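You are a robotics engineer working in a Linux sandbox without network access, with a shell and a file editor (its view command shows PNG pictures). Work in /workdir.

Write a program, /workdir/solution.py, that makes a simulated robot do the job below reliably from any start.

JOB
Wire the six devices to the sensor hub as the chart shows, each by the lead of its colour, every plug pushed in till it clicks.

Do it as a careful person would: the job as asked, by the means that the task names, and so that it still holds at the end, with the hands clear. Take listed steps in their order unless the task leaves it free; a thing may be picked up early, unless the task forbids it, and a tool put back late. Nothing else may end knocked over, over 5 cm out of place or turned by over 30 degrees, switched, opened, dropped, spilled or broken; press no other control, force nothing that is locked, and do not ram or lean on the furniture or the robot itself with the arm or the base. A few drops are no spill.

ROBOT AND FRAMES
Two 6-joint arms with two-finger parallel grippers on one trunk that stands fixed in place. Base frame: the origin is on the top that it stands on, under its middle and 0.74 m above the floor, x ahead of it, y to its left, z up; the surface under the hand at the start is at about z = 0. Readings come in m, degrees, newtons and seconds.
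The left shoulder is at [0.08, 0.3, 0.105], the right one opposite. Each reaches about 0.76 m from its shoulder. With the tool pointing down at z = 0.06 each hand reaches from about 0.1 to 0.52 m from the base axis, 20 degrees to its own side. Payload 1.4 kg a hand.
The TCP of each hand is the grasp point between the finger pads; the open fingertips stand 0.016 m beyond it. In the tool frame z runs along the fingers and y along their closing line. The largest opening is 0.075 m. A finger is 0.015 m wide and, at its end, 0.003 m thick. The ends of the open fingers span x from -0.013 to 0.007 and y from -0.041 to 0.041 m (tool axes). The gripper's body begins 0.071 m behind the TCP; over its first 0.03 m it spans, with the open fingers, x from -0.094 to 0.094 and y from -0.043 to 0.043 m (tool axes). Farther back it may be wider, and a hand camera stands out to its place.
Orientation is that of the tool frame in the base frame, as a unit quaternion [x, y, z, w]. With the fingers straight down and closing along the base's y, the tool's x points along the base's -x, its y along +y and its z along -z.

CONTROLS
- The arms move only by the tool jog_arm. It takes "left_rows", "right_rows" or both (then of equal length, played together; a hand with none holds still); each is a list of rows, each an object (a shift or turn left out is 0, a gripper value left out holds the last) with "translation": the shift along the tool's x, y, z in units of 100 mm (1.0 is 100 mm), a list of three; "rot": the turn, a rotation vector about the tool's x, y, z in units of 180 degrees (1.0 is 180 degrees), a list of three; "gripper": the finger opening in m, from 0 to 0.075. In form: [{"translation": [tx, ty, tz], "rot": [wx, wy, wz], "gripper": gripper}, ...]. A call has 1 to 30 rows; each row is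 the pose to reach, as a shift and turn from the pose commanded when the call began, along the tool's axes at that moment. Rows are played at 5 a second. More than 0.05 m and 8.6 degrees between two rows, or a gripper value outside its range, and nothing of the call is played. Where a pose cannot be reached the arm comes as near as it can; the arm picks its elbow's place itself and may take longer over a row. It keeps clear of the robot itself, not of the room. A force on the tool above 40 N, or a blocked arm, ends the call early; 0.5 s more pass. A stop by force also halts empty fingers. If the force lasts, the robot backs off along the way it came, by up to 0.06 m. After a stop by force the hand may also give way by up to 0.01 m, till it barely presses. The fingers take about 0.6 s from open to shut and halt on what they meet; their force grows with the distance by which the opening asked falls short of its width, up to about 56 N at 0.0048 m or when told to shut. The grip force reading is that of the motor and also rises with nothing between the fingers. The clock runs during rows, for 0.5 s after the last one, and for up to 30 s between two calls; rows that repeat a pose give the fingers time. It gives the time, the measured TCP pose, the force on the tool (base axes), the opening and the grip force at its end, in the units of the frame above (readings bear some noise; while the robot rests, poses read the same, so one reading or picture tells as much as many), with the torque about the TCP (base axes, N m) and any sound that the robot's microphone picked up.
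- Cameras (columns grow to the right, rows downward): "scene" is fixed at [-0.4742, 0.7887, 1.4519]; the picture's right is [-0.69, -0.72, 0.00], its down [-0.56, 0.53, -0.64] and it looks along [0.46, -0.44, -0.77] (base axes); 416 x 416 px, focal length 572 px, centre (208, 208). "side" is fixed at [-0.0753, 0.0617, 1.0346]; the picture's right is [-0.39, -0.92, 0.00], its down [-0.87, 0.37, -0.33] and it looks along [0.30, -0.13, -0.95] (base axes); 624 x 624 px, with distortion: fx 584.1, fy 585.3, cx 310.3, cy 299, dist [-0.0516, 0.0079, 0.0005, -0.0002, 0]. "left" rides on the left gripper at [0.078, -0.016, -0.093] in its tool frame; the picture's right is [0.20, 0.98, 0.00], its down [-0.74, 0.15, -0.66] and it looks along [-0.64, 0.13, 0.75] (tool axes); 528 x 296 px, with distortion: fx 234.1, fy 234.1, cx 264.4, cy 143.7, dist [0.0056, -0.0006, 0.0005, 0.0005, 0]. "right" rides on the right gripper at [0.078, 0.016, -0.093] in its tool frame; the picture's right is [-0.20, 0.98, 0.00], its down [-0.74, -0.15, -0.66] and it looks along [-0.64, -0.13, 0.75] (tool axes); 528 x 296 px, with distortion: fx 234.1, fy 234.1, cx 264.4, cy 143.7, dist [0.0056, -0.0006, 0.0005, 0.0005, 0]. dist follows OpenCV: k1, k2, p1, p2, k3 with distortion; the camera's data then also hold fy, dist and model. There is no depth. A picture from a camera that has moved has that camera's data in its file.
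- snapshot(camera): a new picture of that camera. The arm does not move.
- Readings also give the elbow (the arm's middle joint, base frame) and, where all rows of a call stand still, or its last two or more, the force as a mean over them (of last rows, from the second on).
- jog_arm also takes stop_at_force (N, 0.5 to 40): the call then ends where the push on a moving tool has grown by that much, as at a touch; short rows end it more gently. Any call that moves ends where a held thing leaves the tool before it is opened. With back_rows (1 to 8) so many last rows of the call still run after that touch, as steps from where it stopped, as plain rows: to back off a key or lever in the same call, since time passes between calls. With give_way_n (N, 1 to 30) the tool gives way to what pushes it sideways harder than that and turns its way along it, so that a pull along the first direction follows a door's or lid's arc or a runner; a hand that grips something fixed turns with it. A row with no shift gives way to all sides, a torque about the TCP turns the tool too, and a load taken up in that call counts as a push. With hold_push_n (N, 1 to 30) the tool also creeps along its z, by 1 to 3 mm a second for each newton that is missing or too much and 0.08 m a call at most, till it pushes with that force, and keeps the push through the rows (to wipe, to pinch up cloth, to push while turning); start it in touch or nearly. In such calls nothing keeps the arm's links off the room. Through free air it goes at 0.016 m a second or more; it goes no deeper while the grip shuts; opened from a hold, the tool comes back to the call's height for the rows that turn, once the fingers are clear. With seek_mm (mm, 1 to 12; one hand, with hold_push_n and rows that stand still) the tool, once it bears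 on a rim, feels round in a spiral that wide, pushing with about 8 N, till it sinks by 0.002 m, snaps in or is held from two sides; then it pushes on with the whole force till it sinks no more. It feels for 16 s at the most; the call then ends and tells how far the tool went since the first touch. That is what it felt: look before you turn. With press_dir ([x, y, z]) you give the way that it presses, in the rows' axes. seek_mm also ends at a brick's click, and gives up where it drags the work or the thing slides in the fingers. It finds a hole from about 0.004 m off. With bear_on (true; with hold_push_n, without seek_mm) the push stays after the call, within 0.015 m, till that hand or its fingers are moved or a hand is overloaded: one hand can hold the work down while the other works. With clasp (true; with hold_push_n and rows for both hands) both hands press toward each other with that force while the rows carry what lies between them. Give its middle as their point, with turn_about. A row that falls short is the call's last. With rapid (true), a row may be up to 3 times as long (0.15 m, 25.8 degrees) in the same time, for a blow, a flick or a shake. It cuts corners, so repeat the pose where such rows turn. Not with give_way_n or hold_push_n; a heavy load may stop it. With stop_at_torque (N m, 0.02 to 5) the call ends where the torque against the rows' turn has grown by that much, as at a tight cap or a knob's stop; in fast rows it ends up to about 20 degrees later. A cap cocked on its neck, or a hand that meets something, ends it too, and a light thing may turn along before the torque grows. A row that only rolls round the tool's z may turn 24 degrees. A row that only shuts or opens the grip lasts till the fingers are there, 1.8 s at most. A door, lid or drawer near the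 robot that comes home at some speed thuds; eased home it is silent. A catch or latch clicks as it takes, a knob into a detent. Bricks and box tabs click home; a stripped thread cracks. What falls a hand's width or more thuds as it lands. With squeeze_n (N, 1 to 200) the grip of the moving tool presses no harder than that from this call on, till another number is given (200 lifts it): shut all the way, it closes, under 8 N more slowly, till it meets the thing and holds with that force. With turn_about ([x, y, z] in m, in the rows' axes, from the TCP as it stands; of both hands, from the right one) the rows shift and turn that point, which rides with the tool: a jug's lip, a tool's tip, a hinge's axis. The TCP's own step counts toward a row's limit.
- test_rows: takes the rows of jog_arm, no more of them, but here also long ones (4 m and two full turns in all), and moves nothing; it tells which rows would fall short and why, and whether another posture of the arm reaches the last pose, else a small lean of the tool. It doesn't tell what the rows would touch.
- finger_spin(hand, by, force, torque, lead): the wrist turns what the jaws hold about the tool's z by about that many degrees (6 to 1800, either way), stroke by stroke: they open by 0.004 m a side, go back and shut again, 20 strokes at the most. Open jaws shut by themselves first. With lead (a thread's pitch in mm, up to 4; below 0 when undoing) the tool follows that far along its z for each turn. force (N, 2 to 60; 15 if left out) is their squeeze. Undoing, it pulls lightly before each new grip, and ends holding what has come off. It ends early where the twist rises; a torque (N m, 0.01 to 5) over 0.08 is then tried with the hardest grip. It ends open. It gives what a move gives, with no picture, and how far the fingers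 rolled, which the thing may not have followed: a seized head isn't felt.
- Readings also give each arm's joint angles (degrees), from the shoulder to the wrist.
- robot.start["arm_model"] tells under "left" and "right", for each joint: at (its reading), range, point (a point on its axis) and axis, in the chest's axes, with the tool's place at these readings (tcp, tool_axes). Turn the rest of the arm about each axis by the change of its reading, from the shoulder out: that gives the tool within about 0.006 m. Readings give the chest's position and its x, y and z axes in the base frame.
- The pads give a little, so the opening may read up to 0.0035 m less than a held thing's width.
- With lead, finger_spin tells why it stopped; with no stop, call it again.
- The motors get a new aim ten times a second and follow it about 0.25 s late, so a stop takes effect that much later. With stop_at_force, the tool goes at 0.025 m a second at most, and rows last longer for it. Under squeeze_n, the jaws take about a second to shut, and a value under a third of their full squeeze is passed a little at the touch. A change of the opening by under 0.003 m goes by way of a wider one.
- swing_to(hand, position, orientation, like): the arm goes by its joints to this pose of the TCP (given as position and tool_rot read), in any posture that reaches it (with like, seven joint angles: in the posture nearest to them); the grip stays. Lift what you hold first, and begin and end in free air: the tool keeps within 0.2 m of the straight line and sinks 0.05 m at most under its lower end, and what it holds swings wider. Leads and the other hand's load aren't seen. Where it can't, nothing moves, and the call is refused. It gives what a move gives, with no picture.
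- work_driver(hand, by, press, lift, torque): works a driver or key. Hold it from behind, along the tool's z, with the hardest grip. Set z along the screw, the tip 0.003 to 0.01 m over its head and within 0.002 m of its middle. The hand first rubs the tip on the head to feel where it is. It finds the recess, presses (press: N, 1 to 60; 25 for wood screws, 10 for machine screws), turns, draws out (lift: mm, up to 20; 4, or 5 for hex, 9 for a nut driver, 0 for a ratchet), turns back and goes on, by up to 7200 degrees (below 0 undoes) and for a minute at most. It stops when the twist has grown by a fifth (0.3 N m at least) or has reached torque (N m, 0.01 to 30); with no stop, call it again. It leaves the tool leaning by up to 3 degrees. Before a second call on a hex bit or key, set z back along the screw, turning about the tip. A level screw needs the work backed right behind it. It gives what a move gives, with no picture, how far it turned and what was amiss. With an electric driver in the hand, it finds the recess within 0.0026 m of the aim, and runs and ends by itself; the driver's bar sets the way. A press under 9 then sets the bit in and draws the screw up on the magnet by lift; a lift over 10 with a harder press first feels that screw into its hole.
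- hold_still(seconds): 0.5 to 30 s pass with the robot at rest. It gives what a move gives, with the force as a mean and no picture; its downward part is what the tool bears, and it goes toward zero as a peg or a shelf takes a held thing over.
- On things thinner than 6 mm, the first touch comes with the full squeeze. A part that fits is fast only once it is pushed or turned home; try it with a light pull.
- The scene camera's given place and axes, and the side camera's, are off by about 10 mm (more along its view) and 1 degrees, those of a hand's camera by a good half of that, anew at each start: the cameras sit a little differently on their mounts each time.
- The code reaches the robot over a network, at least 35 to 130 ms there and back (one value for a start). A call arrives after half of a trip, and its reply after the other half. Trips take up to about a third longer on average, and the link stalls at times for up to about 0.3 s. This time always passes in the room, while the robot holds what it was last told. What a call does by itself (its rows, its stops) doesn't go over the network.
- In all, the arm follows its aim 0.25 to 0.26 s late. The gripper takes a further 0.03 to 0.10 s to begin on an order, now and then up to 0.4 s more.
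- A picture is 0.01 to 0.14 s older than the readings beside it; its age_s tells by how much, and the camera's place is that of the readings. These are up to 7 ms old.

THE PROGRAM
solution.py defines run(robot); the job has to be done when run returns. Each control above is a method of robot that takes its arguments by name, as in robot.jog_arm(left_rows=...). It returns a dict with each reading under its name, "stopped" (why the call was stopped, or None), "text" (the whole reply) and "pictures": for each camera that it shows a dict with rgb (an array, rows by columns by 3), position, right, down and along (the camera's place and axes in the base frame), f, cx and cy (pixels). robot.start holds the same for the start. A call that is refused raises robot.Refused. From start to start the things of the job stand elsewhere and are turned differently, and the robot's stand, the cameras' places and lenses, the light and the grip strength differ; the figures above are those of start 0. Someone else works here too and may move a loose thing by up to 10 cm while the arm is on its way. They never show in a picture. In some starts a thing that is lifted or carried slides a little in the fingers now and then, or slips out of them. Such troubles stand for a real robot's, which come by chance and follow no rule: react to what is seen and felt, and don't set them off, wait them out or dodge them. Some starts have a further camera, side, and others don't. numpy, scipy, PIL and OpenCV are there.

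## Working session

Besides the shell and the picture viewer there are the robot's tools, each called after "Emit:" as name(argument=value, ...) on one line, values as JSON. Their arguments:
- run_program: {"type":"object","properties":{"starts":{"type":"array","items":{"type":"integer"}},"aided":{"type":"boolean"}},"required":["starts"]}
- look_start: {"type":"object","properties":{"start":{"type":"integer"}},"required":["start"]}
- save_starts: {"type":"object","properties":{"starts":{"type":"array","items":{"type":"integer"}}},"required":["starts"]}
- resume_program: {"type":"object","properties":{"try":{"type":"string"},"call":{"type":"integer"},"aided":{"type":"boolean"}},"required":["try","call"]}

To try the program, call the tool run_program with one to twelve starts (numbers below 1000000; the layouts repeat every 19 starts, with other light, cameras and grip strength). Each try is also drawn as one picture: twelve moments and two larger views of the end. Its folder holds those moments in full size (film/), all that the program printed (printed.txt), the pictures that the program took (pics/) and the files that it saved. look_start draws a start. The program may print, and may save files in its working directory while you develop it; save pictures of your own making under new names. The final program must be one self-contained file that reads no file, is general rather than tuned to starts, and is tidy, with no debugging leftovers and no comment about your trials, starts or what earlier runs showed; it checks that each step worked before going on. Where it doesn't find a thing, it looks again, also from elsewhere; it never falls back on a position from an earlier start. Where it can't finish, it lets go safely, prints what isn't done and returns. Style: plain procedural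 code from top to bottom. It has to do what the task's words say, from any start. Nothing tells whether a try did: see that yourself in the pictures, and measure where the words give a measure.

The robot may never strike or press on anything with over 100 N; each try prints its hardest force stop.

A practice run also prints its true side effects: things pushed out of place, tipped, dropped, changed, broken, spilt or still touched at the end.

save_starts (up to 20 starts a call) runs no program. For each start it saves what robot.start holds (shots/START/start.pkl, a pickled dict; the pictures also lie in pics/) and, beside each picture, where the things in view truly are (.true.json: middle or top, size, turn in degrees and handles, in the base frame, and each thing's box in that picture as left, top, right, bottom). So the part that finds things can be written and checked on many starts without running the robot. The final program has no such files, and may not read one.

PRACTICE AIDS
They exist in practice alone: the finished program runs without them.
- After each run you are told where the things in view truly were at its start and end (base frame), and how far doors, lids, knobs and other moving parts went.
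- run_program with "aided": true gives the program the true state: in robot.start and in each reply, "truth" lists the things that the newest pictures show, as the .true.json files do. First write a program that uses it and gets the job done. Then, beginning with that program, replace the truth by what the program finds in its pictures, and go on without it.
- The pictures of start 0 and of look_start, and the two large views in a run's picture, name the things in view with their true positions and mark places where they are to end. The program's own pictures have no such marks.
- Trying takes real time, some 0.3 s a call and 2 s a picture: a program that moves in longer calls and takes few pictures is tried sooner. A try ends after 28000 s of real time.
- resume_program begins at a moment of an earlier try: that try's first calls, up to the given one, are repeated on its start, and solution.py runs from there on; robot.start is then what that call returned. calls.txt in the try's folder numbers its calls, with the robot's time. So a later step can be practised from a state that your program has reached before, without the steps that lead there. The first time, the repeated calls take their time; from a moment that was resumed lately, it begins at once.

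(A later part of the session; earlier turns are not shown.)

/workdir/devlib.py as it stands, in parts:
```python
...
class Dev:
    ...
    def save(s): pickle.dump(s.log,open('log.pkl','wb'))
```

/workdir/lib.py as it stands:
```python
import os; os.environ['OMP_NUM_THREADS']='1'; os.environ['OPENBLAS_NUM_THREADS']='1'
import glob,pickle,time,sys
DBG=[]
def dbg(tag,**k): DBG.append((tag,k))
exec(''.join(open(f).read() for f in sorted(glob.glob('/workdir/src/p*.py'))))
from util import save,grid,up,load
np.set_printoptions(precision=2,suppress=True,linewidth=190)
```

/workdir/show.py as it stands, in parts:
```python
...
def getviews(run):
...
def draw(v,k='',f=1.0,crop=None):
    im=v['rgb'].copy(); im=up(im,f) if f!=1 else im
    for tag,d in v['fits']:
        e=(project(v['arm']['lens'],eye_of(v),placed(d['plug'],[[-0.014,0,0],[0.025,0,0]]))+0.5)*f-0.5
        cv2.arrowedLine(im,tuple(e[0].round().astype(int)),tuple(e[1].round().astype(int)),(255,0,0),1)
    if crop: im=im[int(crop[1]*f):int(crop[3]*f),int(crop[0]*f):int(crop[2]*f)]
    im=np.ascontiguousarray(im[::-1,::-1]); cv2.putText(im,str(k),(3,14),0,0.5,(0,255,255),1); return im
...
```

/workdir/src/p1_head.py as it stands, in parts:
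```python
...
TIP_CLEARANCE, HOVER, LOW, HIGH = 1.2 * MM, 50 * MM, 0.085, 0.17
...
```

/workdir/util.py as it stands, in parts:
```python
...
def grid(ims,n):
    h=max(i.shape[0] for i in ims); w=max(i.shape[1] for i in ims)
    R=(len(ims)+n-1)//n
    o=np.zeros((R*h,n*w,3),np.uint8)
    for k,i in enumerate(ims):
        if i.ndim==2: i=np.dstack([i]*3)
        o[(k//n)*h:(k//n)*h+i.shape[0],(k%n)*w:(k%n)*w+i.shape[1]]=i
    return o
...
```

Emit:
run_program(starts=[1,2,6,0,8], aided=true)

```text
start 1: the program ran to its end; ended at 600 s after 393 calls; force stops 1, the hardest at 42 N; side effects: none; picture: runs/015_start1/film.png
truly, at the start (base frame, m): grey lead middle [0.175, 0.083, 0.003]; grey plug middle [0.262, 0.158, 0.007], turned -69.0 degrees; grey plug middle [0.29, 0.141, 0.007], turned -52.0 degrees; yellow lead middle [0.179, -0.015, 0.005]; yellow plug middle [0.3, 0.01, 0.007], turned 106.0 degrees; yellow plug middle [0.29, -0.049, 0.008], turned 64.0 degrees; orange lead middle [0.241, 0.283, 0.003]; orange plug middle [0.368, 0.292, 0.007], turned -100.0 degrees; orange plug middle [0.356, 0.229, 0.007], turned -100.0 degrees; blue lead middle [0.24, -0.281, 0.005]; blue plug middle [0.364, -0.244, 0.007], turned -83.0 degrees; blue plug middle [0.36, -0.302, 0.007], turned -87.0 degrees; green lead middle [0.191, -0.361, 0.004]; green plug middle [0.308, -0.404, 0.007], turned -122.0 degrees; green plug middle [0.274, -0.458, 0.007], turned -125.0 degrees; purple lead middle [0.252, -0.171, 0.003]
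truly, at the end (base frame, m): grey lead middle [0.326, 0.113, 0.02]; grey plug middle [0.398, 0.28, 0.007], turned -63.0 degrees; grey plug middle [0.405, -0.025, 0.035], turned -91.0 degrees; yellow lead middle [0.303, 0.133, 0.01]; yellow plug middle [0.404, 0.197, 0.034], turned 92.0 degrees; yellow plug middle [0.411, 0.067, 0.007], turned 57.0 degrees; orange lead middle [0.286, -0.013, 0.013]; orange plug middle [0.389, 0.109, 0.008], turned -67.0 degrees; orange plug middle [0.405, -0.109, 0.035], turned -90.0 degrees; blue lead middle [0.291, -0.167, 0.012]; blue plug middle [0.404, -0.067, 0.035], turned -89.0 degrees; blue plug middle [0.397, -0.291, 0.007], turned -116.0 degrees; green lead middle [0.298, -0.298, 0.012]; green plug middle [0.404, -0.316, 0.008], turned -138.0 degrees; green plug middle [0.405, -0.373, 0.035], turned -90.0 degrees; purple lead middle [0.315, -0.305, 0.016]
dev limit
filled 7 clock 600.2

start 2: the program ran to its end; ended at 602 s after 391 calls; force stops 1, the hardest at 45 N; side effects: sw yellow lead b is still touched; picture: runs/015_start2/film.png
truly, at the start (base frame, m): grey lead middle [0.229, 0.125, 0.003]; grey plug middle [0.331, 0.201, 0.007], turned -68.0 degrees; grey plug middle [0.355, 0.142, 0.007], turned -68.0 degrees; yellow lead middle [0.231, -0.026, 0.004]; yellow plug middle [0.336, 0.046, 0.007], turned -68.0 degrees; yellow plug middle [0.357, -0.015, 0.007], turned -70.0 degrees; orange lead middle [0.25, 0.3, 0.003]; orange plug middle [0.373, 0.333, 0.007], turned -89.0 degrees; orange plug middle [0.373, 0.269, 0.007], turned -89.0 degrees; blue lead middle [0.256, -0.175, 0.003]; blue plug middle [0.38, -0.201, 0.007], turned -116.0 degrees; blue plug middle [0.351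, -0.258, 0.007], turned -116.0 degrees; green lead middle [0.296, -0.382, 0.003]; green plug middle [0.409, -0.324, 0.007], turned -77.0 degrees; green plug middle [0.423, -0.387, 0.007], turned -77.0 degrees; purple lead middle [0.284, -0.093, 0.004]
truly, at the end (base frame, m): grey lead middle [0.366, 0.18, 0.017]; grey plug middle [0.455, 0.337, 0.035], turned -89.0 degrees; grey plug middle [0.455, 0.025, 0.035], turned -90.0 degrees; yellow lead middle [0.316, 0.015, 0.01]; yellow plug middle [0.167, 0.105, 0.007], turned 55.0 degrees; yellow plug middle [0.446, 0.067, 0.032], turned -106.0 degrees; orange lead middle [0.344, 0.052, 0.017]; orange plug middle [0.455, 0.157, 0.035], turned -90.0 degrees; orange plug middle [0.455, -0.058, 0.035], turned -92.0 degrees; blue lead middle [0.345, -0.124, 0.014]; blue plug middle [0.455, -0.017, 0.034], turned -90.0 degrees; blue plug middle [0.455, -0.233, 0.034], turned -90.0 degrees; green lead middle [0.322, -0.336, 0.009]; green plug middle [0.419, -0.298, 0.007], turned -92.0 degrees; green plug middle [0.455, -0.323, 0.035], turned -90.0 degrees; purple lead middle [0.364, -0.256, 0.021]
dev limit
filled 9 clock 601.6

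start 6: the program ran to its end; ended at 601 s after 396 calls; force stops 8, the hardest at 56 N; side effects: none; picture: runs/015_start6/film.png
truly, at the start (base frame, m): grey lead middle [0.305, 0.175, 0.005]; grey plug middle [0.398, 0.235, 0.008], turned 133.0 degrees; grey plug middle [0.43, 0.189, 0.007], turned 93.0 degrees; yellow lead middle [0.282, 0.06, 0.003]; yellow plug middle [0.41, 0.08, 0.007], turned -90.0 degrees; yellow plug middle [0.399, 0.018, 0.007], turned -99.0 degrees; orange lead middle [0.267, 0.389, 0.003]; orange plug middle [0.391, 0.413, 0.007], turned -93.0 degrees; orange plug middle [0.387, 0.349, 0.007], turned -93.0 degrees; blue lead middle [0.256, -0.155, 0.003]; blue plug middle [0.381, -0.176, 0.007], turned -114.0 degrees; blue plug middle [0.354, -0.235, 0.007], turned -114.0 degrees; green lead middle [0.291, -0.313, 0.003]; green plug middle [0.414, -0.284, 0.007], turned -91.0 degrees; green plug middle [0.412, -0.348, 0.007], turned -91.0 degrees; purple lead middle [0.25, -0.025, 0.003]
truly, at the end (base frame, m): grey lead middle [0.343, 0.333, 0.016]; grey plug middle [0.455, 0.387, 0.034], turned 91.0 degrees; grey plug middle [0.422, 0.23, 0.007], turned 37.0 degrees; yellow lead middle [0.339, 0.193, 0.01]; yellow plug middle [0.455, 0.297, 0.035], turned -90.0 degrees; yellow plug middle [0.419, 0.033, 0.007], turned -143.0 degrees; orange lead middle [0.345, -0.009, 0.015]; orange plug middle [0.327, 0.164, 0.007], turned -3.0 degrees; orange plug middle [0.452, -0.009, 0.035], turned -91.0 degrees; blue lead middle [0.344, -0.078, 0.014]; blue plug middle [0.454, 0.032, 0.035], turned -87.0 degrees; blue plug middle [0.454, -0.183, 0.035], turned -90.0 degrees; green lead middle [0.328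, -0.27, 0.01]; green plug middle [0.441, -0.253, 0.007], turned -97.0 degrees; green plug middle [0.455, -0.273, 0.035], turned -90.0 degrees; purple lead middle [0.384, -0.212, 0.018]
dev limit
filled 8 clock 601.3

start 0: the program ran to its end; ended at 602 s after 387 calls; force stops 0; side effects: none; picture: runs/015_start0/film.png
truly, at the start (base frame, m): grey lead middle [0.224, 0.185, 0.003]; grey plug middle [0.345, 0.223, 0.007], turned -88.0 degrees; grey plug middle [0.348, 0.159, 0.007], turned -88.0 degrees; yellow lead middle [0.211, 0.069, 0.004]; yellow plug middle [0.337, 0.093, 0.007], turned -95.0 degrees; yellow plug middle [0.329, 0.024, 0.007], turned -91.0 degrees; orange lead middle [0.22, 0.319, 0.003]; orange plug middle [0.334, 0.373, 0.007], turned -79.0 degrees; orange plug middle [0.347, 0.31, 0.007], turned -79.0 degrees; blue lead middle [0.197, -0.149, 0.003]; blue plug middle [0.317, -0.186, 0.007], turned -122.0 degrees; blue plug middle [0.284, -0.241, 0.007], turned -122.0 degrees; green lead middle [0.213, -0.401, 0.003]; green plug middle [0.318, -0.33, 0.007], turned -70.0 degrees; green plug middle [0.339, -0.39, 0.007], turned -70.0 degrees; purple lead middle [0.259, 0.001, 0.003]
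truly, at the end (base frame, m): grey lead middle [0.317, 0.231, 0.017]; grey plug middle [0.405, 0.387, 0.035], turned -89.0 degrees; grey plug middle [0.405, 0.075, 0.035], turned -91.0 degrees; yellow lead middle [0.282, 0.187, 0.008]; yellow plug middle [0.404, 0.296, 0.034], turned -87.0 degrees; yellow plug middle [0.34, 0.018, 0.007], turned -151.0 degrees; orange lead middle [0.267, 0.091, 0.013]; orange plug middle [0.301, 0.273, 0.009], turned -25.0 degrees; orange plug middle [0.405, -0.009, 0.035], turned -90.0 degrees; blue lead middle [0.294, -0.075, 0.015]; blue plug middle [0.405, 0.033, 0.035], turned -89.0 degrees; blue plug middle [0.404, -0.183, 0.034], turned -90.0 degrees; green lead middle [0.282, -0.275, 0.016]; green plug middle [0.405, -0.273, 0.035], turned -90.0 degrees; green plug middle [0.374, -0.207, 0.011], turned -48.0 degrees; purple lead middle [0.358, -0.192, 0.014]
dev limit
filled 8 clock 601.9

start 8: the program ran to its end; ended at 601 s after 360 calls; force stops 2, the hardest at 42 N; side effects: none; picture: runs/015_start8/film.png
truly, at the start (base frame, m): grey lead middle [0.19, 0.064, 0.004]; grey plug middle [0.282, 0.151, 0.007], turned -60.0 degrees; grey plug middle [0.313, 0.095, 0.007], turned -63.0 degrees; yellow lead middle [0.29, 0.042, 0.003]; yellow plug middle [0.412, 0.073, 0.007], turned -91.0 degrees; yellow plug middle [0.412, 0.009, 0.007], turned -91.0 degrees; orange lead middle [0.234, 0.338, 0.003]; orange plug middle [0.359, 0.316, 0.007], turned -114.0 degrees; orange plug middle [0.332, 0.258, 0.007], turned -114.0 degrees; blue lead middle [0.265, -0.192, 0.004]; blue plug middle [0.391, -0.184, 0.008], turned -98.0 degrees; blue plug middle [0.379, -0.245, 0.007], turned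 -101.0 degrees; green lead middle [0.203, -0.311, 0.003]; green plug middle [0.33, -0.313, 0.007], turned -106.0 degrees; green plug middle [0.312, -0.375, 0.007], turned -106.0 degrees; purple lead middle [0.299, -0.145, 0.004]
truly, at the end (base frame, m): grey lead middle [0.402, 0.166, 0.026]; grey plug middle [0.454, 0.336, 0.035], turned -86.0 degrees; grey plug middle [0.455, 0.024, 0.035], turned -88.0 degrees; yellow lead middle [0.361, 0.166, 0.012]; yellow plug middle [0.454, 0.247, 0.035], turned -90.0 degrees; yellow plug middle [0.455, 0.067, 0.034], turned -91.0 degrees; orange lead middle [0.326, 0.036, 0.013]; orange plug middle [0.37, 0.211, 0.009], turned -14.0 degrees; orange plug middle [0.455, -0.059, 0.035], turned -90.0 degrees; blue lead middle [0.399, -0.164, 0.035]; blue plug middle [0.367, -0.217, 0.019], turned 153.0 degrees; blue plug middle [0.454, -0.018, 0.035], turned -86.0 degrees; green lead middle [0.368, -0.236, 0.012]; green plug middle [0.311, -0.282, 0.007], turned 40.0 degrees; green plug middle [0.454, -0.322, 0.035], turned -94.0 degrees; purple lead middle [0.392, -0.243, 0.028]
dev limit
filled 9 clock 600.5
```

```bash
cd /workdir; python3 br.py 015_start1 015_start2 015_start6 015_start0 015_start8 | cut -c1-240
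```

```text
== 015_start1 
55 v14 grey 263,164 y21 m0.02|291,147 y38 m0.03 >s0 l hov15 m0.06 p-4/0 E0,18,15,25,22>0 G0.9 m0.40 A2.7 m0.48 L18:3/7/12/17 OK
94 v19 purp 372,-145 y23 m0.01|346,-86 y23 m0.01 >s11 r hov20 m0.01 p-1/0 E0,18,15,25>0 G-1.8 m0.04 A0.5 m0.05 L23:1/4/9 [120 F 42 N]/6 L24:-2/0/3 L25:-2/1/3 A0.1 m0.06 L27:-2/0/3 L28:-1/0/3 L29:-2/1/3 down
201 v30 purp 330,-461 y-32 m0.01|379,-222 y29 m0.01 >s11 r hov31 m0.01 p-1 E0,18,15,25,22>0 G1.2 m0.12 A-0.8 m0.08 L34:-4/-1/5 OK
234 v35 yell 288,-44 y-26 m0.01|298,14 y15 m0.01 >s1 l hov36 m0.01 p-1/0 E0,18,15,25,22>0 G0.1 m0.01 A0.9 m0.18 L39:5/9/12/17 OK
273 v40 gree 290,-413 y-40 m0.01|262,-458 y-37 m0.01 >s10 r hov41 m0.02 p-2/0 E0,18,15,25,22>0 G0.9 m0.14 A0.9 m0.16 L44:-5/-2/4/7 OK
305 v45 blue 362,-294 y10 m0.01|358,-265 y13 m0.03 >s5 r hov46 m0.02 p-3/0 E80,139,15,111,22>26 G-1.6 m0.09 A0.0 m0.07 L49:6/10/16 OK
345 v50 oran 356,233 y-11 m0.01|368,296 y-14 m0.31 >s6 l hov51 m0.02 p1/0 E0,18,15,25>0 G0.3 m0.02 A-0.2 m0.10 L54:1/5/14 OK
380 v55 grey 336,127 y-47 m0.04 >s4 l hov56 m0.04 p-5/0 E17,66,15,95,22>26 G-1.1 minf A-2.7 m0.29 L59:3/6/14 OK
423 v60 purp 347,-193 y42 m0.01 >s7 r hov61 m0.01 p-2/0 E0,18,15,25,22>0 G-0.9 m0.02 A-0.2 m0.05 L64:6/9/17 OK
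456 v65 blue 391,-289 y-30 m0.09 >s9 NO GRIP
458 v66 blue 391,-290 y-31 m0.09 >s9 NO GRIP
460 v67 blue 391,-289 y-31 m0.10 >s9 NO GRIP
466 v68 oran 297,194 y70 m0.02 >s2 r hov69 m0.02 p-7/-12 E175,243,51,68,96>26 G-2.4 m0.32 A-2.5 m0.30 A-2.7 m0.25 down <pop>
518 v73 oran 329,137 y49 m0.19 >s2 r hov74 m0.02 p1/-2 E15,22,19,25,50>0 G0.0 m0.19 A-0.7 m0.22 L77:-8/-6/-2 [546 the held thing left the tool] EMPTY0
576 v84 oran 386,113 y24 m0.02 >s2 l hov85 m0.02 p-8/-4 E15,84,25>0 NOGRIP 23.6
589 v86 yell 407,71 y-31 m0.02 >s3 NO GRIP
592 v87 yell 
594 v88 yell 
== 015_start2 
53 v14 grey 352,140 y22 m0.02|328,200 y22 m0.04 >s0 l hov15 m0.05 p-3/0 E0,18,15,25,22>0 G2.2 m0.32 A3.4 m0.31 L18:1/5/11/15 OK
90 v19 purp 407,-86 y-9 m0.01|394,-149 y-12 m0.01 >s11 r hov20 m0.01 p-3 E0,18,15,25,22>0 G1.1 m0.04 A0.4 m0.06 L23:4/7/12 OK
130 v24 yell 381,-110 y70 m0.01 >s1 r hov25 m0.01 p-1/-4 E0,18,15,25,22>0 G0.7 m0.01 A-2.4 m0.34 L28:8/14/23 OK
171 v29 gree 419,-388 y13 m0.01|405,-325 y13 m0.01 >s10 r hov30 m0.03 p-3/0 E11,65,80>0 G-0.2 m0.09 A-0.0 m0.09 L33:3/7/14 OK
206 v34 blue 352,-255 y-23 m0.01|375,-212 y-27 m0.01 >s5 l hov35 m0.01 p1/0 E0,18,15,25>0 G3.3 m0.04 nopath[388, -56, 68] L37:1/5/13 OK
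240 v38 oran 371,279 y6 m0.01|372,330 y-0 m0.08 >s6 l hov39 m0.01 p-2/0 E189,21,218,25,110>-25 G0.4 m0.03 A-0.9 m0.09 L42:4/8/16 OK
279 v43 grey 
281 v44 grey 440,240 y6 m0.07 >s4 l hov45 m0.34 p-3/0 E590,155,75>-42 [294 F 45 N] NOGRIP 25.0
300 v46 grey 439,240 y5 m0.08 >s4 l hov47 m0.50 p-2/0 E784,296,44>-42 G-0.6 minf <pop> down EMPTY1
347 v55 grey 436,242 y-1 m0.05 >s4 l hov56 m0.16 p-15/0 E87,18,25>-25 G2.2 minf A-0.1 m0.28 L59:-2/4/13 OK
386 v60 purp 
388 v61 purp 
391 v62 purp 
394 v63 purp 341,-34 y101 m0.04 >s7 r hov64 m0.06 p-3 E137,32,127,25,43>-42 NOGRIP 6.7
418 v65 purp 339,-25 y99 m0.04 >s7 r hov66 m0.06 p-1 E66,18,59,25,22>-25 NOGRIP 8.0
445 v67 purp 341,-29 y95 m0.02 >s7 r hov68 m0.03 p-2 E14,18,56,25,26>0 G1.9 m0.20 A2.8 m0.27 L71:5/7/9 L72:7/11/18 OK
493 v73 blue 356,-258 y-64 m0.01 >s9 r hov74 m0.01 p-2/0 E0,18,36,25,43>0 G1.1 m0.03 A0.3 m0.04 L77:2/5/9/15 OK
532 v78 oran 368,235 y69 m0.01|477,-87 y-0 m0.05 >s2 l hov79 m0.02 p-2/0 E0,18,15,25,22>0 G-1.5 m0.04 A0.6 m0.03 L82:4/9/17 OK
565 v83 yell 444,112 y-25 m0.03 >s3 l hov84 m0.03 p-17/-20 E0,18,25>0 NOGRIP 24.3
578 v85 yell 444,113 y-15 m0.04 >s3 l hov86 m0.07 p-8/-20 E0,18,25>0 G3.6 m0.09 A1.8 m0.07 L89:6/7/10
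== 015_start6 
55 v14 grey 395,236 y42 m0.06|426,189 y1 m0.07 >s0 l hov15 m0.05 p-1/-4 E0,18,15,25,22>0 G2.0 m0.38 A2.2 m0.22 L18:1/4/12/14 OK
91 v19 purp 347,-96 y-21 m0.01|370,-35 y-21 m0.01 >s11 r hov20 m0.01 p-3 E0,18,15,25,22>0 G1.9 m0.05 A0.4 m0.06 L23:4/7/15 OK
126 v24 yell 394,20 y-9 m0.01|405,81 y-1 m0.01 >s1 l hov25 m0.01 p-2/0 E0,18,15,25,22>0 G1.0 m0.03 A-0.2 m0.29 L28:1/4/9/13 OK
161 v29 gree 406,-283 y-2 m0.01|404,-348 y-2 m0.03 >s10 r hov30 m0.12 p-10/0 E160,118,75,65>-42 [173 F 47 N] NOGRIP 24.6
179 v31 gree 407,-282 y-1 m0.01|415,-359 y-7 m0.18 >s10 r hov32 m0.02 p-3/0 E97,66,25>-42 [189 F 48 N] [191 F 45 N] NOGRIP 24.6 [193 F 56 N]
196 v33 gree 407,-282 y-2 m0.01|415,-359 y-6 m0.22 >s10 r hov34 m0.01 p-2/0 E112,37,25>-42 G-0.4 m0.07 A-0.0 m0.09 L37:-0/3/8/13 OK
238 v38 blue 348,-232 y-25 m0.01|375,-173 y-25 m0.03 >s5 l hov39 m0.04 p-5/0 E0,117,15,25,22>0 G2.0 m0.17 nopath[387, -4, 71] L41:2/7/14 OK
276 v42 oran 389,415 y-4 m0.01|385,351 y-4 m0.01 >s6 l hov43 m0.01 p-1/0 E39,80,15,77,22>26 G0.5 minf A0.7 m0.09 L46:3/8/15 OK
317 v47 grey 448,272 y-28 m0.03 >s4 NO GRIP
320 v48 grey 447,272 y-29 m0.07|411,360 y-150 m0.28 >s4 NO GRIP
322 v49 grey 447,272 y-29 m0.07 >s4 NO GRIP
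328 v50 purp 400,46 y-56 m0.18 >s7 l hov51 minf p-3 E87,18,30,25,42>-25 NOGRIP 6.3
351 v52 purp 380,39 y105 m0.09 >s7 r hov53 m0.21 p3 E122,111,15,60,22>26 G-0.9 m0.43 A-0.6 m0.20 L56:-2/23/28/29 [388 F 40 N]/24 L57:17/25/28/29 [408 F 40 N]/24 L58:23/25/28 A0.9 m0.29 L60:10/25/29/30 [444 F 40 N]/23 L61:15/25/29/30 [460 F 
487 v63 purp 386,-15 y46 m0.01 >s7 r hov64 m0.01 p-7 E0,18,15,31,22>0 G2.1 m0.07 A-2.8 m0.20 L67:1/5/12 OK
518 v68 blue 379,-203 y-53 m0.01 >s9 r hov69 m0.01 p-2/0 E0,18,15,25,23>0 G0.1 m0.05 A0.2 m0.06 L72:3/6/13 OK
554 v73 oran 472,-36 y3 m0.07 >s2 NO GRIP
560 v74 oran 
562 v75 oran 438,-10 y-148 m0.22 >s2 r(180, 39) hov76 m0.42 p-31/-3 E0,43,22>0 NOGRIP 15.3
577 v77 oran 
584 v78 oran 
590 v79 oran 459,-7 y84 m0.25 >s2 NO GRIP
597 v80 yell 414,34 y-53 m0.01 >s3 l
== 015_start0 
55 v14 grey 345,218 y2 m0.03|348,154 y3 m0.05 >s0 l hov15 m0.13 p-2/0 E0,18,15,25,22>0 G-1.1 m0.58 A0.4 m0.40 L18:3/7/15 OK
92 v19 purp 377,-53 y-38 m0.01|340,-107 y-36 m0.01 >s11 r hov20 m0.01 p-2 E0,18,15,25,22>0 G0.4 m0.04 A0.3 m0.04 L23:7/10/17 OK
133 v24 yell 331,9 y6 m0.01|337,88 y1 m0.01 >s1 l hov25 m0.02 p-3/0 E0,18,15,25,22>0 G-1.8 m0.04 A0.8 m0.20 L28:3/7/13 [159 blocked]/11 OK
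168 v29 gree 345,-394 y20 m0.01|323,-335 y20 m0.14 >s10 r hov30 m0.01 p-1/0 E0,18,15,25,22>0 G-0.6 m0.10 A-0.2 m0.08 L33:1/4/9/15 <pop> POP down REACH
247 v40 gree 290,-307 y-30 m0.07|269,-279 y5 m0.10 >s10 r hov41 m0.09 p-2/0 E109,209,16,95,22>26 G-3.1 m0.20 A-1.3 m0.18 L44:0/4/11 OK
284 v45 blue 287,-244 y-31 m0.03|319,-209 y-34 m0.04 >s5 l hov46 m0.09 p1/0 E17,74,15,25,33>26 G1.4 m0.20 nopath[343, -9, 71] L48:3/6/11/16 OK
327 v49 oran 347,306 y10 m0.01|336,369 y12 m0.03 >s6 l hov50 m0.01 p-1/0 E123,18,15,25,52>26 G-1.2 m0.01 A-0.4 m0.07 L53:2/6/14 OK
368 v54 grey 351,136 y-54 m0.04 >s4 l hov55 m0.04 p-1/0 E0,18,15,25,22>0 G0.2 m0.22 A-2.8 m0.31 L58:0/4/11 OK
403 v59 purp 
405 v60 purp 
408 v61 purp 
411 v62 purp 
414 v63 purp 
418 v64 purp 
423 v65 purp 
428 v66 purp 
433 v67 purp 
439 v68 purp 
446 v69 purp 
450 v70 purp 
452 v71 purp 
455 v72 purp 
458 v73 purp 
460 v74 purp 
466 v75 purp 
468 v76 purp 
471 v77 purp 
474 v78 purp 
477 v79 purp 
481 v80 purp 
486 v81 purp 
491 v82 purp 
496 v83 purp 
502 v84 purp 
509 v85 purp 
512 v86 purp 
515 v87 purp 413,7 y90 m0.23 >s7 NO GRIP
518 v88 purp 
524 v89 purp 406,9 y-167 m0.14 >s7 NO GRIP
527 v90 blue 292,-239 y-66 m0.01 >s9 l hov91 m0.01 p-0/0 E0,18,104,25,96>0 G2.1 m0.05 nopath[343, -223, 68] L93:-4/-1/2/4/6 L94:-4/-1/10 OK
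580 v95 oran 296,276 y74 m0.02 >s2 l hov96 m0.03 p-3/-8 E109,88,40,40,71>26 NOGRIP 15.6
== 015_start8 
56 v14 grey 280,156 y30 m0.02|311,98 y28 m0.03 >s0 l hov15 m0.04 p-3/0 E0,18,15,25,22>0 G2.7 m0.27 A3.7 m0.27 L18:4/6/11/17 OK
93 v19 purp 419,-128 y20 m0.01|397,-70 y20 m0.01 >s11 r hov20 m0.01 p-2 E0,18,15,25>0 G-0.1 m0.02 A0.2 m0.06 L23:3/6/12/17 OK
131 v24 yell 408,11 y-1 m0.01|408,75 y-2 m0.01 >s1 l hov25 m0.01 p-1/0 E0,18,15,25,22>0 G0.9 m0.01 A0.6 m0.18 L28:1/5/12/15 OK
165 v29 gree 307,-373 y-16 m0.01|323,-347 y-24 m0.04 >s10 r hov30 m0.01 p-3/0 E0,18,15,25,22>0 G3.1 m0.15 A3.1 m0.15 L33:-2/-0/2 L34:-0/3/10 OK
210 v35 blue 384,-359 y-25 m0.26 >s5 r hov36 m0.22 p9/0 E55,165,18,387,22>26 G-4.8 m0.17 A1.9 m0.09 L39:-3/0/8 OK
252 v40 oran 331,261 y-25 m0.01|358,320 y-22 m0.06 >s6 l hov41 m0.01 p2/0 E0,18,15,25,55>0 G3.0 m0.03 A-0.9 m0.10 L44:-2/2/8/14 OK
287 v45 grey 344,113 y-64 m0.06 >s4 l hov46 m0.03 p-1/0 E8,91,26,127,25>0 G1.5 minf A-0.1 m0.25 L49:3/7/11/16 OK
326 v50 purp 392,-117 y59 m0.01 >s7 r hov51 m0.01 p-1 E47,18,121,25,73>-25 G0.2 m0.04 A0.4 m0.05 L54:4/7/14 OK
366 v55 blue 381,-333 y-113 m0.03 >s9 r(180, 20) hov56 m0.03 p-13/-19 E22,58,172,26>0 G0.5 m0.03 down
389 v58 blue 354,-240 y-117 m0.04|409,-232 y-23 m0.30 >s9 r(180, 20) hov59 m0.03 p-22/-32 E84,84,15,98,22>26 G2.4 m0.11 down
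418 v61 blue 409,-225 y-58 m0.26|380,-199 y157 m0.31 >s9 r hov62 m0.89 p-26/-37
430 v63 oran 346,245 y74 m0.02|478,-84 y1 m0.06 >s2 r hov64 m0.03 p-5/-10 E153,134,40,42>26 NOGRIP 15.1
462 v65 oran 347,234 y71 m0.04 >s2 r hov66 m0.06 p7/-9 E74,47,39,25,54>-42 NOGRIP 7.0
491 v67 oran 353,251 y75 m0.03 >s2 r hov68 m0.04 p22/0 E72,96,38,25>-42 [502 F 40 N] NOGRIP 10.9 [505 F 42 N]
513 v69 yell 359,93 y-61 m0.03|337,232 y-149 m0.15 >s3 l hov70 m0.08 p1/0 E37,32,83,26,149>-42 NOGRIP 24.8
533 v71 yell 360,77 y-71 m0.08 >s3 l hov72 m0.09 p2/0 E5,39,56,32,83>0 G1.2 m0.06 A0.8 m0.08 L75:2/5/9/13 OK
574 v76 gree 362,-354 y-114 m0.02 >s8 r(180, 5) hov77 m0.01 p2/0 E0,19,15,58,22>0 G-1.2 m0.14 down
598 v79 gree 
```

```bash
cd /workdir; cat > mv.py <<'EOF'
"""mv.py RUN s:v s:v ...: grid of views from several starts"""
from show import *
a=sys.argv[1:]; ims=[]; C={}
for x in a[1:]:
    s,k=x.split(':')
    if s not in C: C[s]=getviews(a[0]+'_start'+s)[0]
    ims.append(draw(C[s][int(k)],x))
save('t',grid(ims,2 if len(ims)<5 else 3))
EOF
python3 mv.py 015 1:65 1:68 1:86 2:44 6:47 6:50 6:73 0:60 0:95 8:55 8:63 8:76
```

```text
(no output)
```

View /workdir/v/t.png

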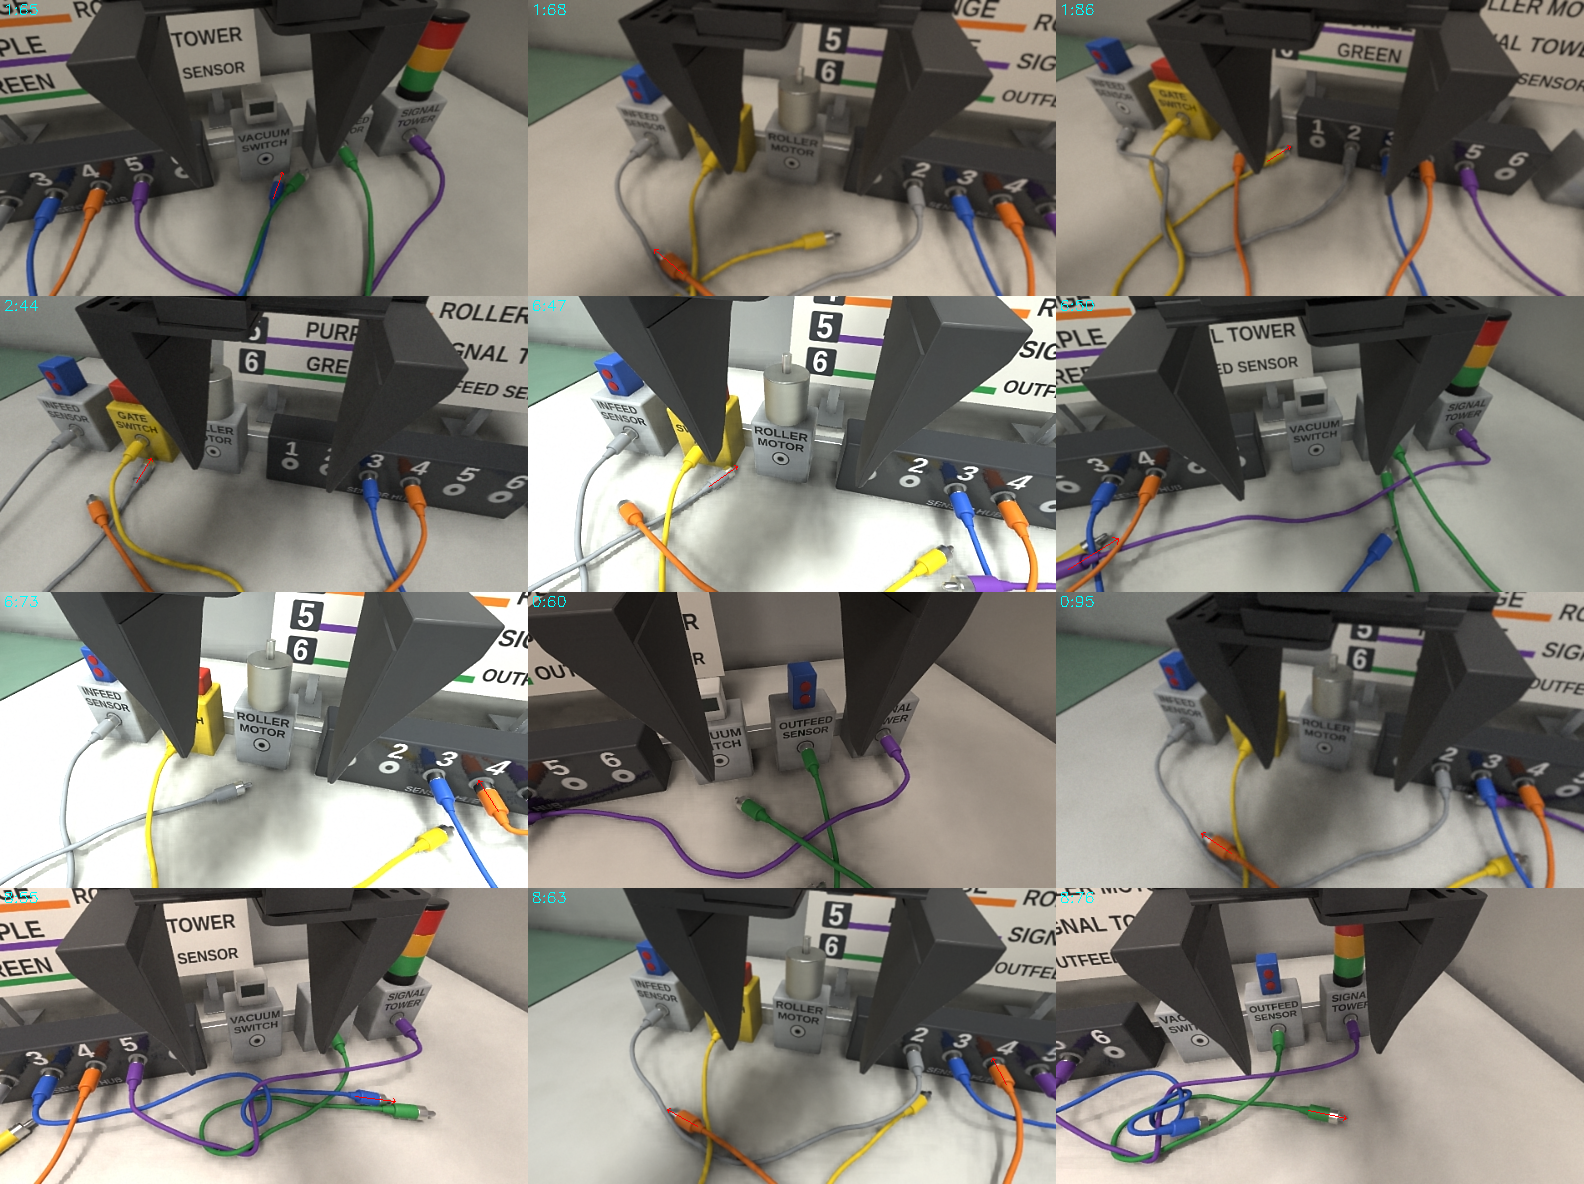

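```bash
cd /workdir
python3 show.py 015_start0 190 215 look,sockets,extra | cut -c1-190; python3 show.py 015_start6 165 176 look,sockets,extra | cut -c1-190;  python3 al.py 015_start1 015_start6 | cut -c1-150 | head -20
```

```text
191 c124 v33 reply {'extra': {'stops so far': 1}, 'stopped': None, 'left_ft_force': [-0.5, -1.0, 0.4], 'right_ft_force': [-10.9, -0.2, -5.1], 'left_finger_gap': 0.0222, 'right_finger_gap': 0
191 c124 v33 push 9 [4.5 0.3 1.8] 
193 c125 v33 reply {'extra': {'stops so far': 1}, 'stopped': None, 'left_ft_force': [1.1, -0.9, -0.7], 'right_ft_force': [-15.9, -0.9, -10.1], 'left_finger_gap': 0.0222, 'right_finger_gap': 
193 c125 v33 push 16 [9.4 1.2 2.8] 
194 c126 v33 reply {'extra': {'heard': 'snap', 'stops so far': 1}, 'stopped': None, 'left_ft_force': [0.1, -0.8, -0.1], 'right_ft_force': [-24.7, 0.1, -6.4], 'left_finger_gap': 0.0222, 'righ
194 c126 v33 push 19 [15.1  0.4  3.4] snap
197 127 REPLY  {'heard': 'pop'}  
197 c127 v33 reply {'extra': {'heard': 'pop', 'stops so far': 1}, 'stopped': None, 'left_ft_force': [-0.1, 0.4, -0.7], 'right_ft_force': [4.4, -0.5, 6.4], 'left_finger_gap': 0.0222, 'right_f
197 c127 v33 pushed {'heard': '     snap pop'}
199 c128 v33 reply {'extra': {'stops so far': 1}, 'stopped': None, 'left_ft_force': [-0.2, 0.8, -0.2], 'right_ft_force': [3.4, -1.1, 3.2], 'left_finger_gap': 0.0222, 'right_finger_gap': 0.01
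199 c128 v33 move r [ 369. -276.   46.] off [-76.7  -6.6 -23.1] [-1.7 18.8  0.3] rest 0 T
200 c129 v33 reply {'extra': {'stops so far': 1}, 'stopped': None, 'left_ft_force': [0.3, 0.1, 0.1], 'right_ft_force': [-1.9, -0.4, 16.4], 'left_finger_gap': 0.0222, 'right_finger_gap': 0.01
200 c129 v33 move r [ 365. -276.   41.] off [-84.5  -8.1 -20.9] [-1.8 20.1  0.3] rest 0 
201 c130 v33 reply {'extra': {'stops so far': 1}, 'stopped': None, 'left_ft_force': [0.0, 0.7, -0.1], 'right_ft_force': [1.2, 0.3, 3.6], 'left_finger_gap': 0.0222, 'right_finger_gap': 0.0126
201 c130 v33 move r [ 365. -276.   51.] off [-91.8  -8.6 -26.7] [-2.1 22.5  0.4] rest 0 
203 c131 v33 reply {'extra': {'stops so far': 1}, 'stopped': None, 'left_ft_force': [0.1, 0.0, 0.6], 'right_ft_force': [1.4, -0.9, 0.2], 'left_finger_gap': 0.0222, 'right_finger_gap': 0.0126
203 c131 v33 move r [ 343. -315.   67.] off [-81.6  -6.3 -18.8] [-1.5 22.   0.1] rest 3 
205 c132 v33 reply {'extra': {'stops so far': 1}, 'stopped': None, 'left_ft_force': [0.1, -0.7, -0.6], 'right_ft_force': [-1.8, -0.7, 13.5], 'left_finger_gap': 0.0222, 'right_finger_gap': 0.
205 c132 v33 move r [ 365. -273.   46.] off [-92.    3.4 -22.6] [ 1.4 21.4  0.2] rest 0 
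206 c133 v33 reply {'extra': {'stops so far': 1}, 'stopped': None, 'left_ft_force': [0.4, 0.2, 0.7], 'right_ft_force': [-0.2, -0.5, 9.7], 'left_finger_gap': 0.0222, 'right_finger_gap': 0.012
206 c133 v33 move r [ 365. -280.   46.] off [-89.    2.4 -22.5] [ 1.  21.  -0.1] rest 0 
207 c134 v33 reply {'extra': {'stops so far': 1}, 'stopped': None, 'left_ft_force': [-0.4, 0.2, -0.9], 'right_ft_force': [-5.2, -0.7, 26.0], 'left_finger_gap': 0.0222, 'right_finger_gap': 0.
207 c134 v33 move r [ 365. -276.   37.] off [-90.7   0.3 -18.1] [ 0.4 20.5  0.6] rest 0 
208 c135 v33 reply {'extra': {'stops so far': 1}, 'stopped': None, 'left_ft_force': [0.2, -0.1, -0.6], 'right_ft_force': [-0.8, -1.1, -1.1], 'left_finger_gap': 0.0222, 'right_finger_gap': 0.
208 c135 v33 move r [ 328. -276.   69.] off [-72.9   3.3 -13.1] [ 1.2 20.1  0.3] rest 0 
209 c136 v33 reply {'extra': {'stops so far': 1}, 'stopped': None, 'left_ft_force': [-0.1, 0.5, 0.2], 'right_ft_force': [1.2, 0.2, -1.3], 'left_finger_gap': 0.0222, 'right_finger_gap': 0.012
209 c136 v33 move r [ 328. -276.   69.] off [-78.    2.6 -13.2] [ 1.2 21.3  0.2] rest 0 
209 c137 v33 reply {'extra': {'stops so far': 1}, 'stopped': None, 'left_ft_force': [1.5, 0.2, 0.3], 'right_ft_force': [0.3, 0.5, -0.8], 'left_finger_gap': 0.0222, 'right_finger_gap': 0.0126
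209 c137 v33 move r [ 328. -276.   69.] off [-77.9   2.5 -13.1] [ 1.2 21.3  0.2] rest 0 
210 c138 v33 reply {'extra': {'stops so far': 1}, 'stopped': None, 'left_ft_force': [0.7, 0.2, 1.0], 'right_ft_force': [0.4, -0.9, -0.5], 'left_finger_gap': 0.0222, 'right_finger_gap': 0.012
210 c138 v33 move r [ 328. -276.   69.] off [-77.9   2.9 -13. ] [ 1.2 21.3  0.3] rest 0 
211 c139 v33 reply {'extra': {'stops so far': 1}, 'stopped': None, 'left_ft_force': [0.5, 0.8, -0.6], 'right_ft_force': [1.1, -0.3, -1.7], 'left_finger_gap': 0.0222, 'right_finger_gap': 0.01
211 c139 v33 move r [ 328. -276.   69.] off [-77.7   2.4 -12.8] [ 1.2 21.2 -0.1] rest 0 
212 c140 v33 reply {'extra': {'stops so far': 1}, 'stopped': None, 'left_ft_force': [-0.8, -1.0, -1.0], 'right_ft_force': [-0.5, 0.5, -1.1], 'left_finger_gap': 0.0222, 'right_finger_gap': 0.
212 c140 v33 move r [ 328. -276.   69.] off [-77.7   2.3 -12.8] [ 1.2 21.2 -0.1] rest 0 
213 c141 v33 reply {'extra': {'stops so far': 1}, 'stopped': None, 'left_ft_force': [0.0, 0.7, 0.7], 'right_ft_force': [1.2, 1.0, -1.5], 'left_finger_gap': 0.0222, 'right_finger_gap': 0.0126
213 c141 v33 move r [ 328. -276.   69.] off [-77.6   2.2 -12.7] [ 1.2 21.2 -0.1] rest 0 
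214 c142 v33 reply {'extra': {'stops so far': 1}, 'stopped': None, 'left_ft_force': [0.5, 0.7, 0.7], 'right_ft_force': [0.3, 0.6, -0.9], 'left_finger_gap': 0.0222, 'right_finger_gap': 0.0126
214 c142 v33 move r [ 328. -276.   69.] off [-77.6   2.2 -12.7] [ 1.2 21.2 -0.1] rest 0 
214 c143 v33 reply {'extra': {'stops so far': 1}, 'stopped': None, 'left_ft_force': [0.0, -0.6, 0.0], 'right_ft_force': [1.4, 0.9, 0.7], 'left_finger_gap': 0.0222, 'right_finger_gap': 0.0126
214 c143 v33 move r [ 328. -276.   69.] off [-77.5   1.7 -12.8] [ 0.9 21.1  0. ] rest 0 
167 c105 v30 reply {'extra': {}, 'stopped': None, 'left_ft_force': [-0.7, -1.0, -1.4], 'right_ft_force': [0.4, 0.9, 2.5], 'left_finger_gap': 0.0222, 'right_finger_gap': 0.0105, 'left_grasp_f
167 c105 v30 move r [ 351. -347.   27.] off [-0.7  0.8  1.4] [ 0.1  0.3 -0.1] rest 2 
168 c106 v30 reply {'extra': {}, 'stopped': None, 'left_ft_force': [-1.2, 0.4, -1.9], 'right_ft_force': [0.0, 1.0, 2.5], 'left_finger_gap': 0.0222, 'right_finger_gap': 0.0105, 'left_grasp_fo
168 c106 v30 move r [ 351. -347.   21.] off [ 1.  -0.2  0.3] [ 0.1 -0.3 -0.1] rest 0 T
170 c107 v30 reply {'extra': {}, 'stopped': None, 'left_ft_force': [-1.2, 1.1, -0.6], 'right_ft_force': [-2.5, 0.8, 0.3], 'left_finger_gap': 0.0222, 'right_finger_gap': 0.0246, 'left_grasp_f
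172 c108 v30 reply {'extra': {}, 'stopped': None, 'left_ft_force': [0.1, 0.1, -0.4], 'right_ft_force': [-19.4, -0.3, 21.6], 'left_finger_gap': 0.0222, 'right_finger_gap': 0.0246, 'left_grasp
172 c108 v30 move r [ 393. -348.   22.] off [-12.9   2.   -4.1] [0.4 3.4 0.3] rest 2 
173 109 REPLY stopped in row 2 (right hand): the force on the tool passed its limit at 47 N (the re  [0.5, 0.1, -0.3] [-11.1, 0.3, 16.4]
173 c109 v30 reply {'extra': {'stops so far': '1, the hardest at 47 N', 'stopped in row 2 (right hand)': 'the force on the tool passed its limit at 47 N (the readings are from after the stop
173 c109 v30 grip 0.0246 False
174 c110 v30 reply {'extra': {'stops so far': '1, the hardest at 47 N'}, 'stopped': None, 'left_ft_force': [-0.4, 0.4, -0.1], 'right_ft_force': [-10.3, 0.1, 16.1], 'left_finger_gap': 0.0222,
176 c111 v30 reply {'extra': {'stops so far': '1, the hardest at 47 N'}, 'stopped': None, 'left_ft_force': [0.6, 0.2, -1.0], 'right_ft_force': [-1.4, -0.4, -3.4], 'left_finger_gap': 0.0222, 
176 c111 v30 move r [ 393. -348.   71.] off [ -4.1   1.4 -10.6] [ 0.4  1.7 -0.1] rest 0 
== 015_start1 gauge [-4.4  3.2  0.6] yaw -0.43 res [ 0.8  0.8 -1.2  0.2 -0.2 -0.2]
v18 grey s0 r0 true [-11.5   0.8   3.9] y0 p1 | aimed [-8.4  0.1  0.9] estp -0 | s1.1,0.6 s2.5,0.4 s3.5,-2.2 7 12 17 SNAP
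v39 yell s1 r0 true [-12.5  -0.2   2.1] y0 p-1 | aimed [-9.2 -0.2  0.2] estp -1 | s0.8,0.4 s2.5,0.7 s3.6,-1.8 s5.4,-1.9 9 12 17 SNAP
v44 gree s10 r0 true [-0.5 -1.2  4.5] y0 p0 | aimed [-7.5 -0.7  2. ] estp -0 | s-4.8,-0.8 -2 4 7 SNAP
v49 blue s5 r0 true [-10.5  -0.7   4.9] y1 p1 | aimed [-6.7 -0.1  0.9] estp 0 | s0.8,0.4 s3.5,0.2 s5.0,-1.0 s5.8,-2.1 10 16 SNAP
v54 oran s6 r-10 true [-7.5 -0.2  1.5] y0 p0 | aimed [-7.8  0.7  0.3] estp -0 | s0.1,1.3 s0.9,-0.6 5 14 SNAP
v59 grey s4 r0 true [-8.5 -0.6  0.9] y-1 p1 | aimed [-8.7 -0.7  0.5] estp -0 | s0.6,2.8 s1.7,0.7 s3.0,0.5 6 14 SNAP
v77 oran s2 r0 true [ 0.5 -7.5 -0.5] y-10 p0 | aimed [-8.9 -0.1  0.5] estp -0 | s-7.5,-2.8 -6 -2
== 015_start6 gauge [-5.   1.1  0.5] yaw -0.28 res [ 1.2  0.8 -1.2  0.2 -0.2 -1.2]
v18 grey s0 r0 true [-7.6  0.3  1.3] y1 p-5 | aimed [-7.7 -0.8  1.9] estp -0 | s0.0,-0.1 s0.8,-1.5 4 12 14 SNAP
v28 yell s1 r0 true [-5.5 -0.2  1.4] y0 p2 | aimed [-6.7  0.9  0.6] estp 0 | s-1.1,0.3 s1.0,0.3 4 9 13 SNAP
v37 gree s10 r0 true [-6.5 -2.2  1.4] y0 p2 | aimed [-7.6 -1.   0.6] estp 0 | s0.1,1.2 s-0.1,-0.4 3 8 13 SNAP
v41 blue s5 r0 true [-5.5 -0.2  5.9] y0 p1 | aimed [-5.8 -1.3  4.1] estp 1 | s1.1,3.9 s1.7,2.5 s2.5,-0.7 7 14 SNAP
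v46 oran s6 r0 true [-8.5 -0.2  3.9] y0 p1 | aimed [-6.6 -0.5  2.8] estp 0 | s1.8,4.3 s2.4,2.2 s2.6,-0.0 8 15 SNAP
v72 blue s9 r0 true [-7.5 -3.2  3.4] y0 p2 | aimed [-7.3 -0.9  1.7] estp 0 | s0.9,0.9 s1.6,0.4 s3.0,-0.8 6 13 SNAP
```

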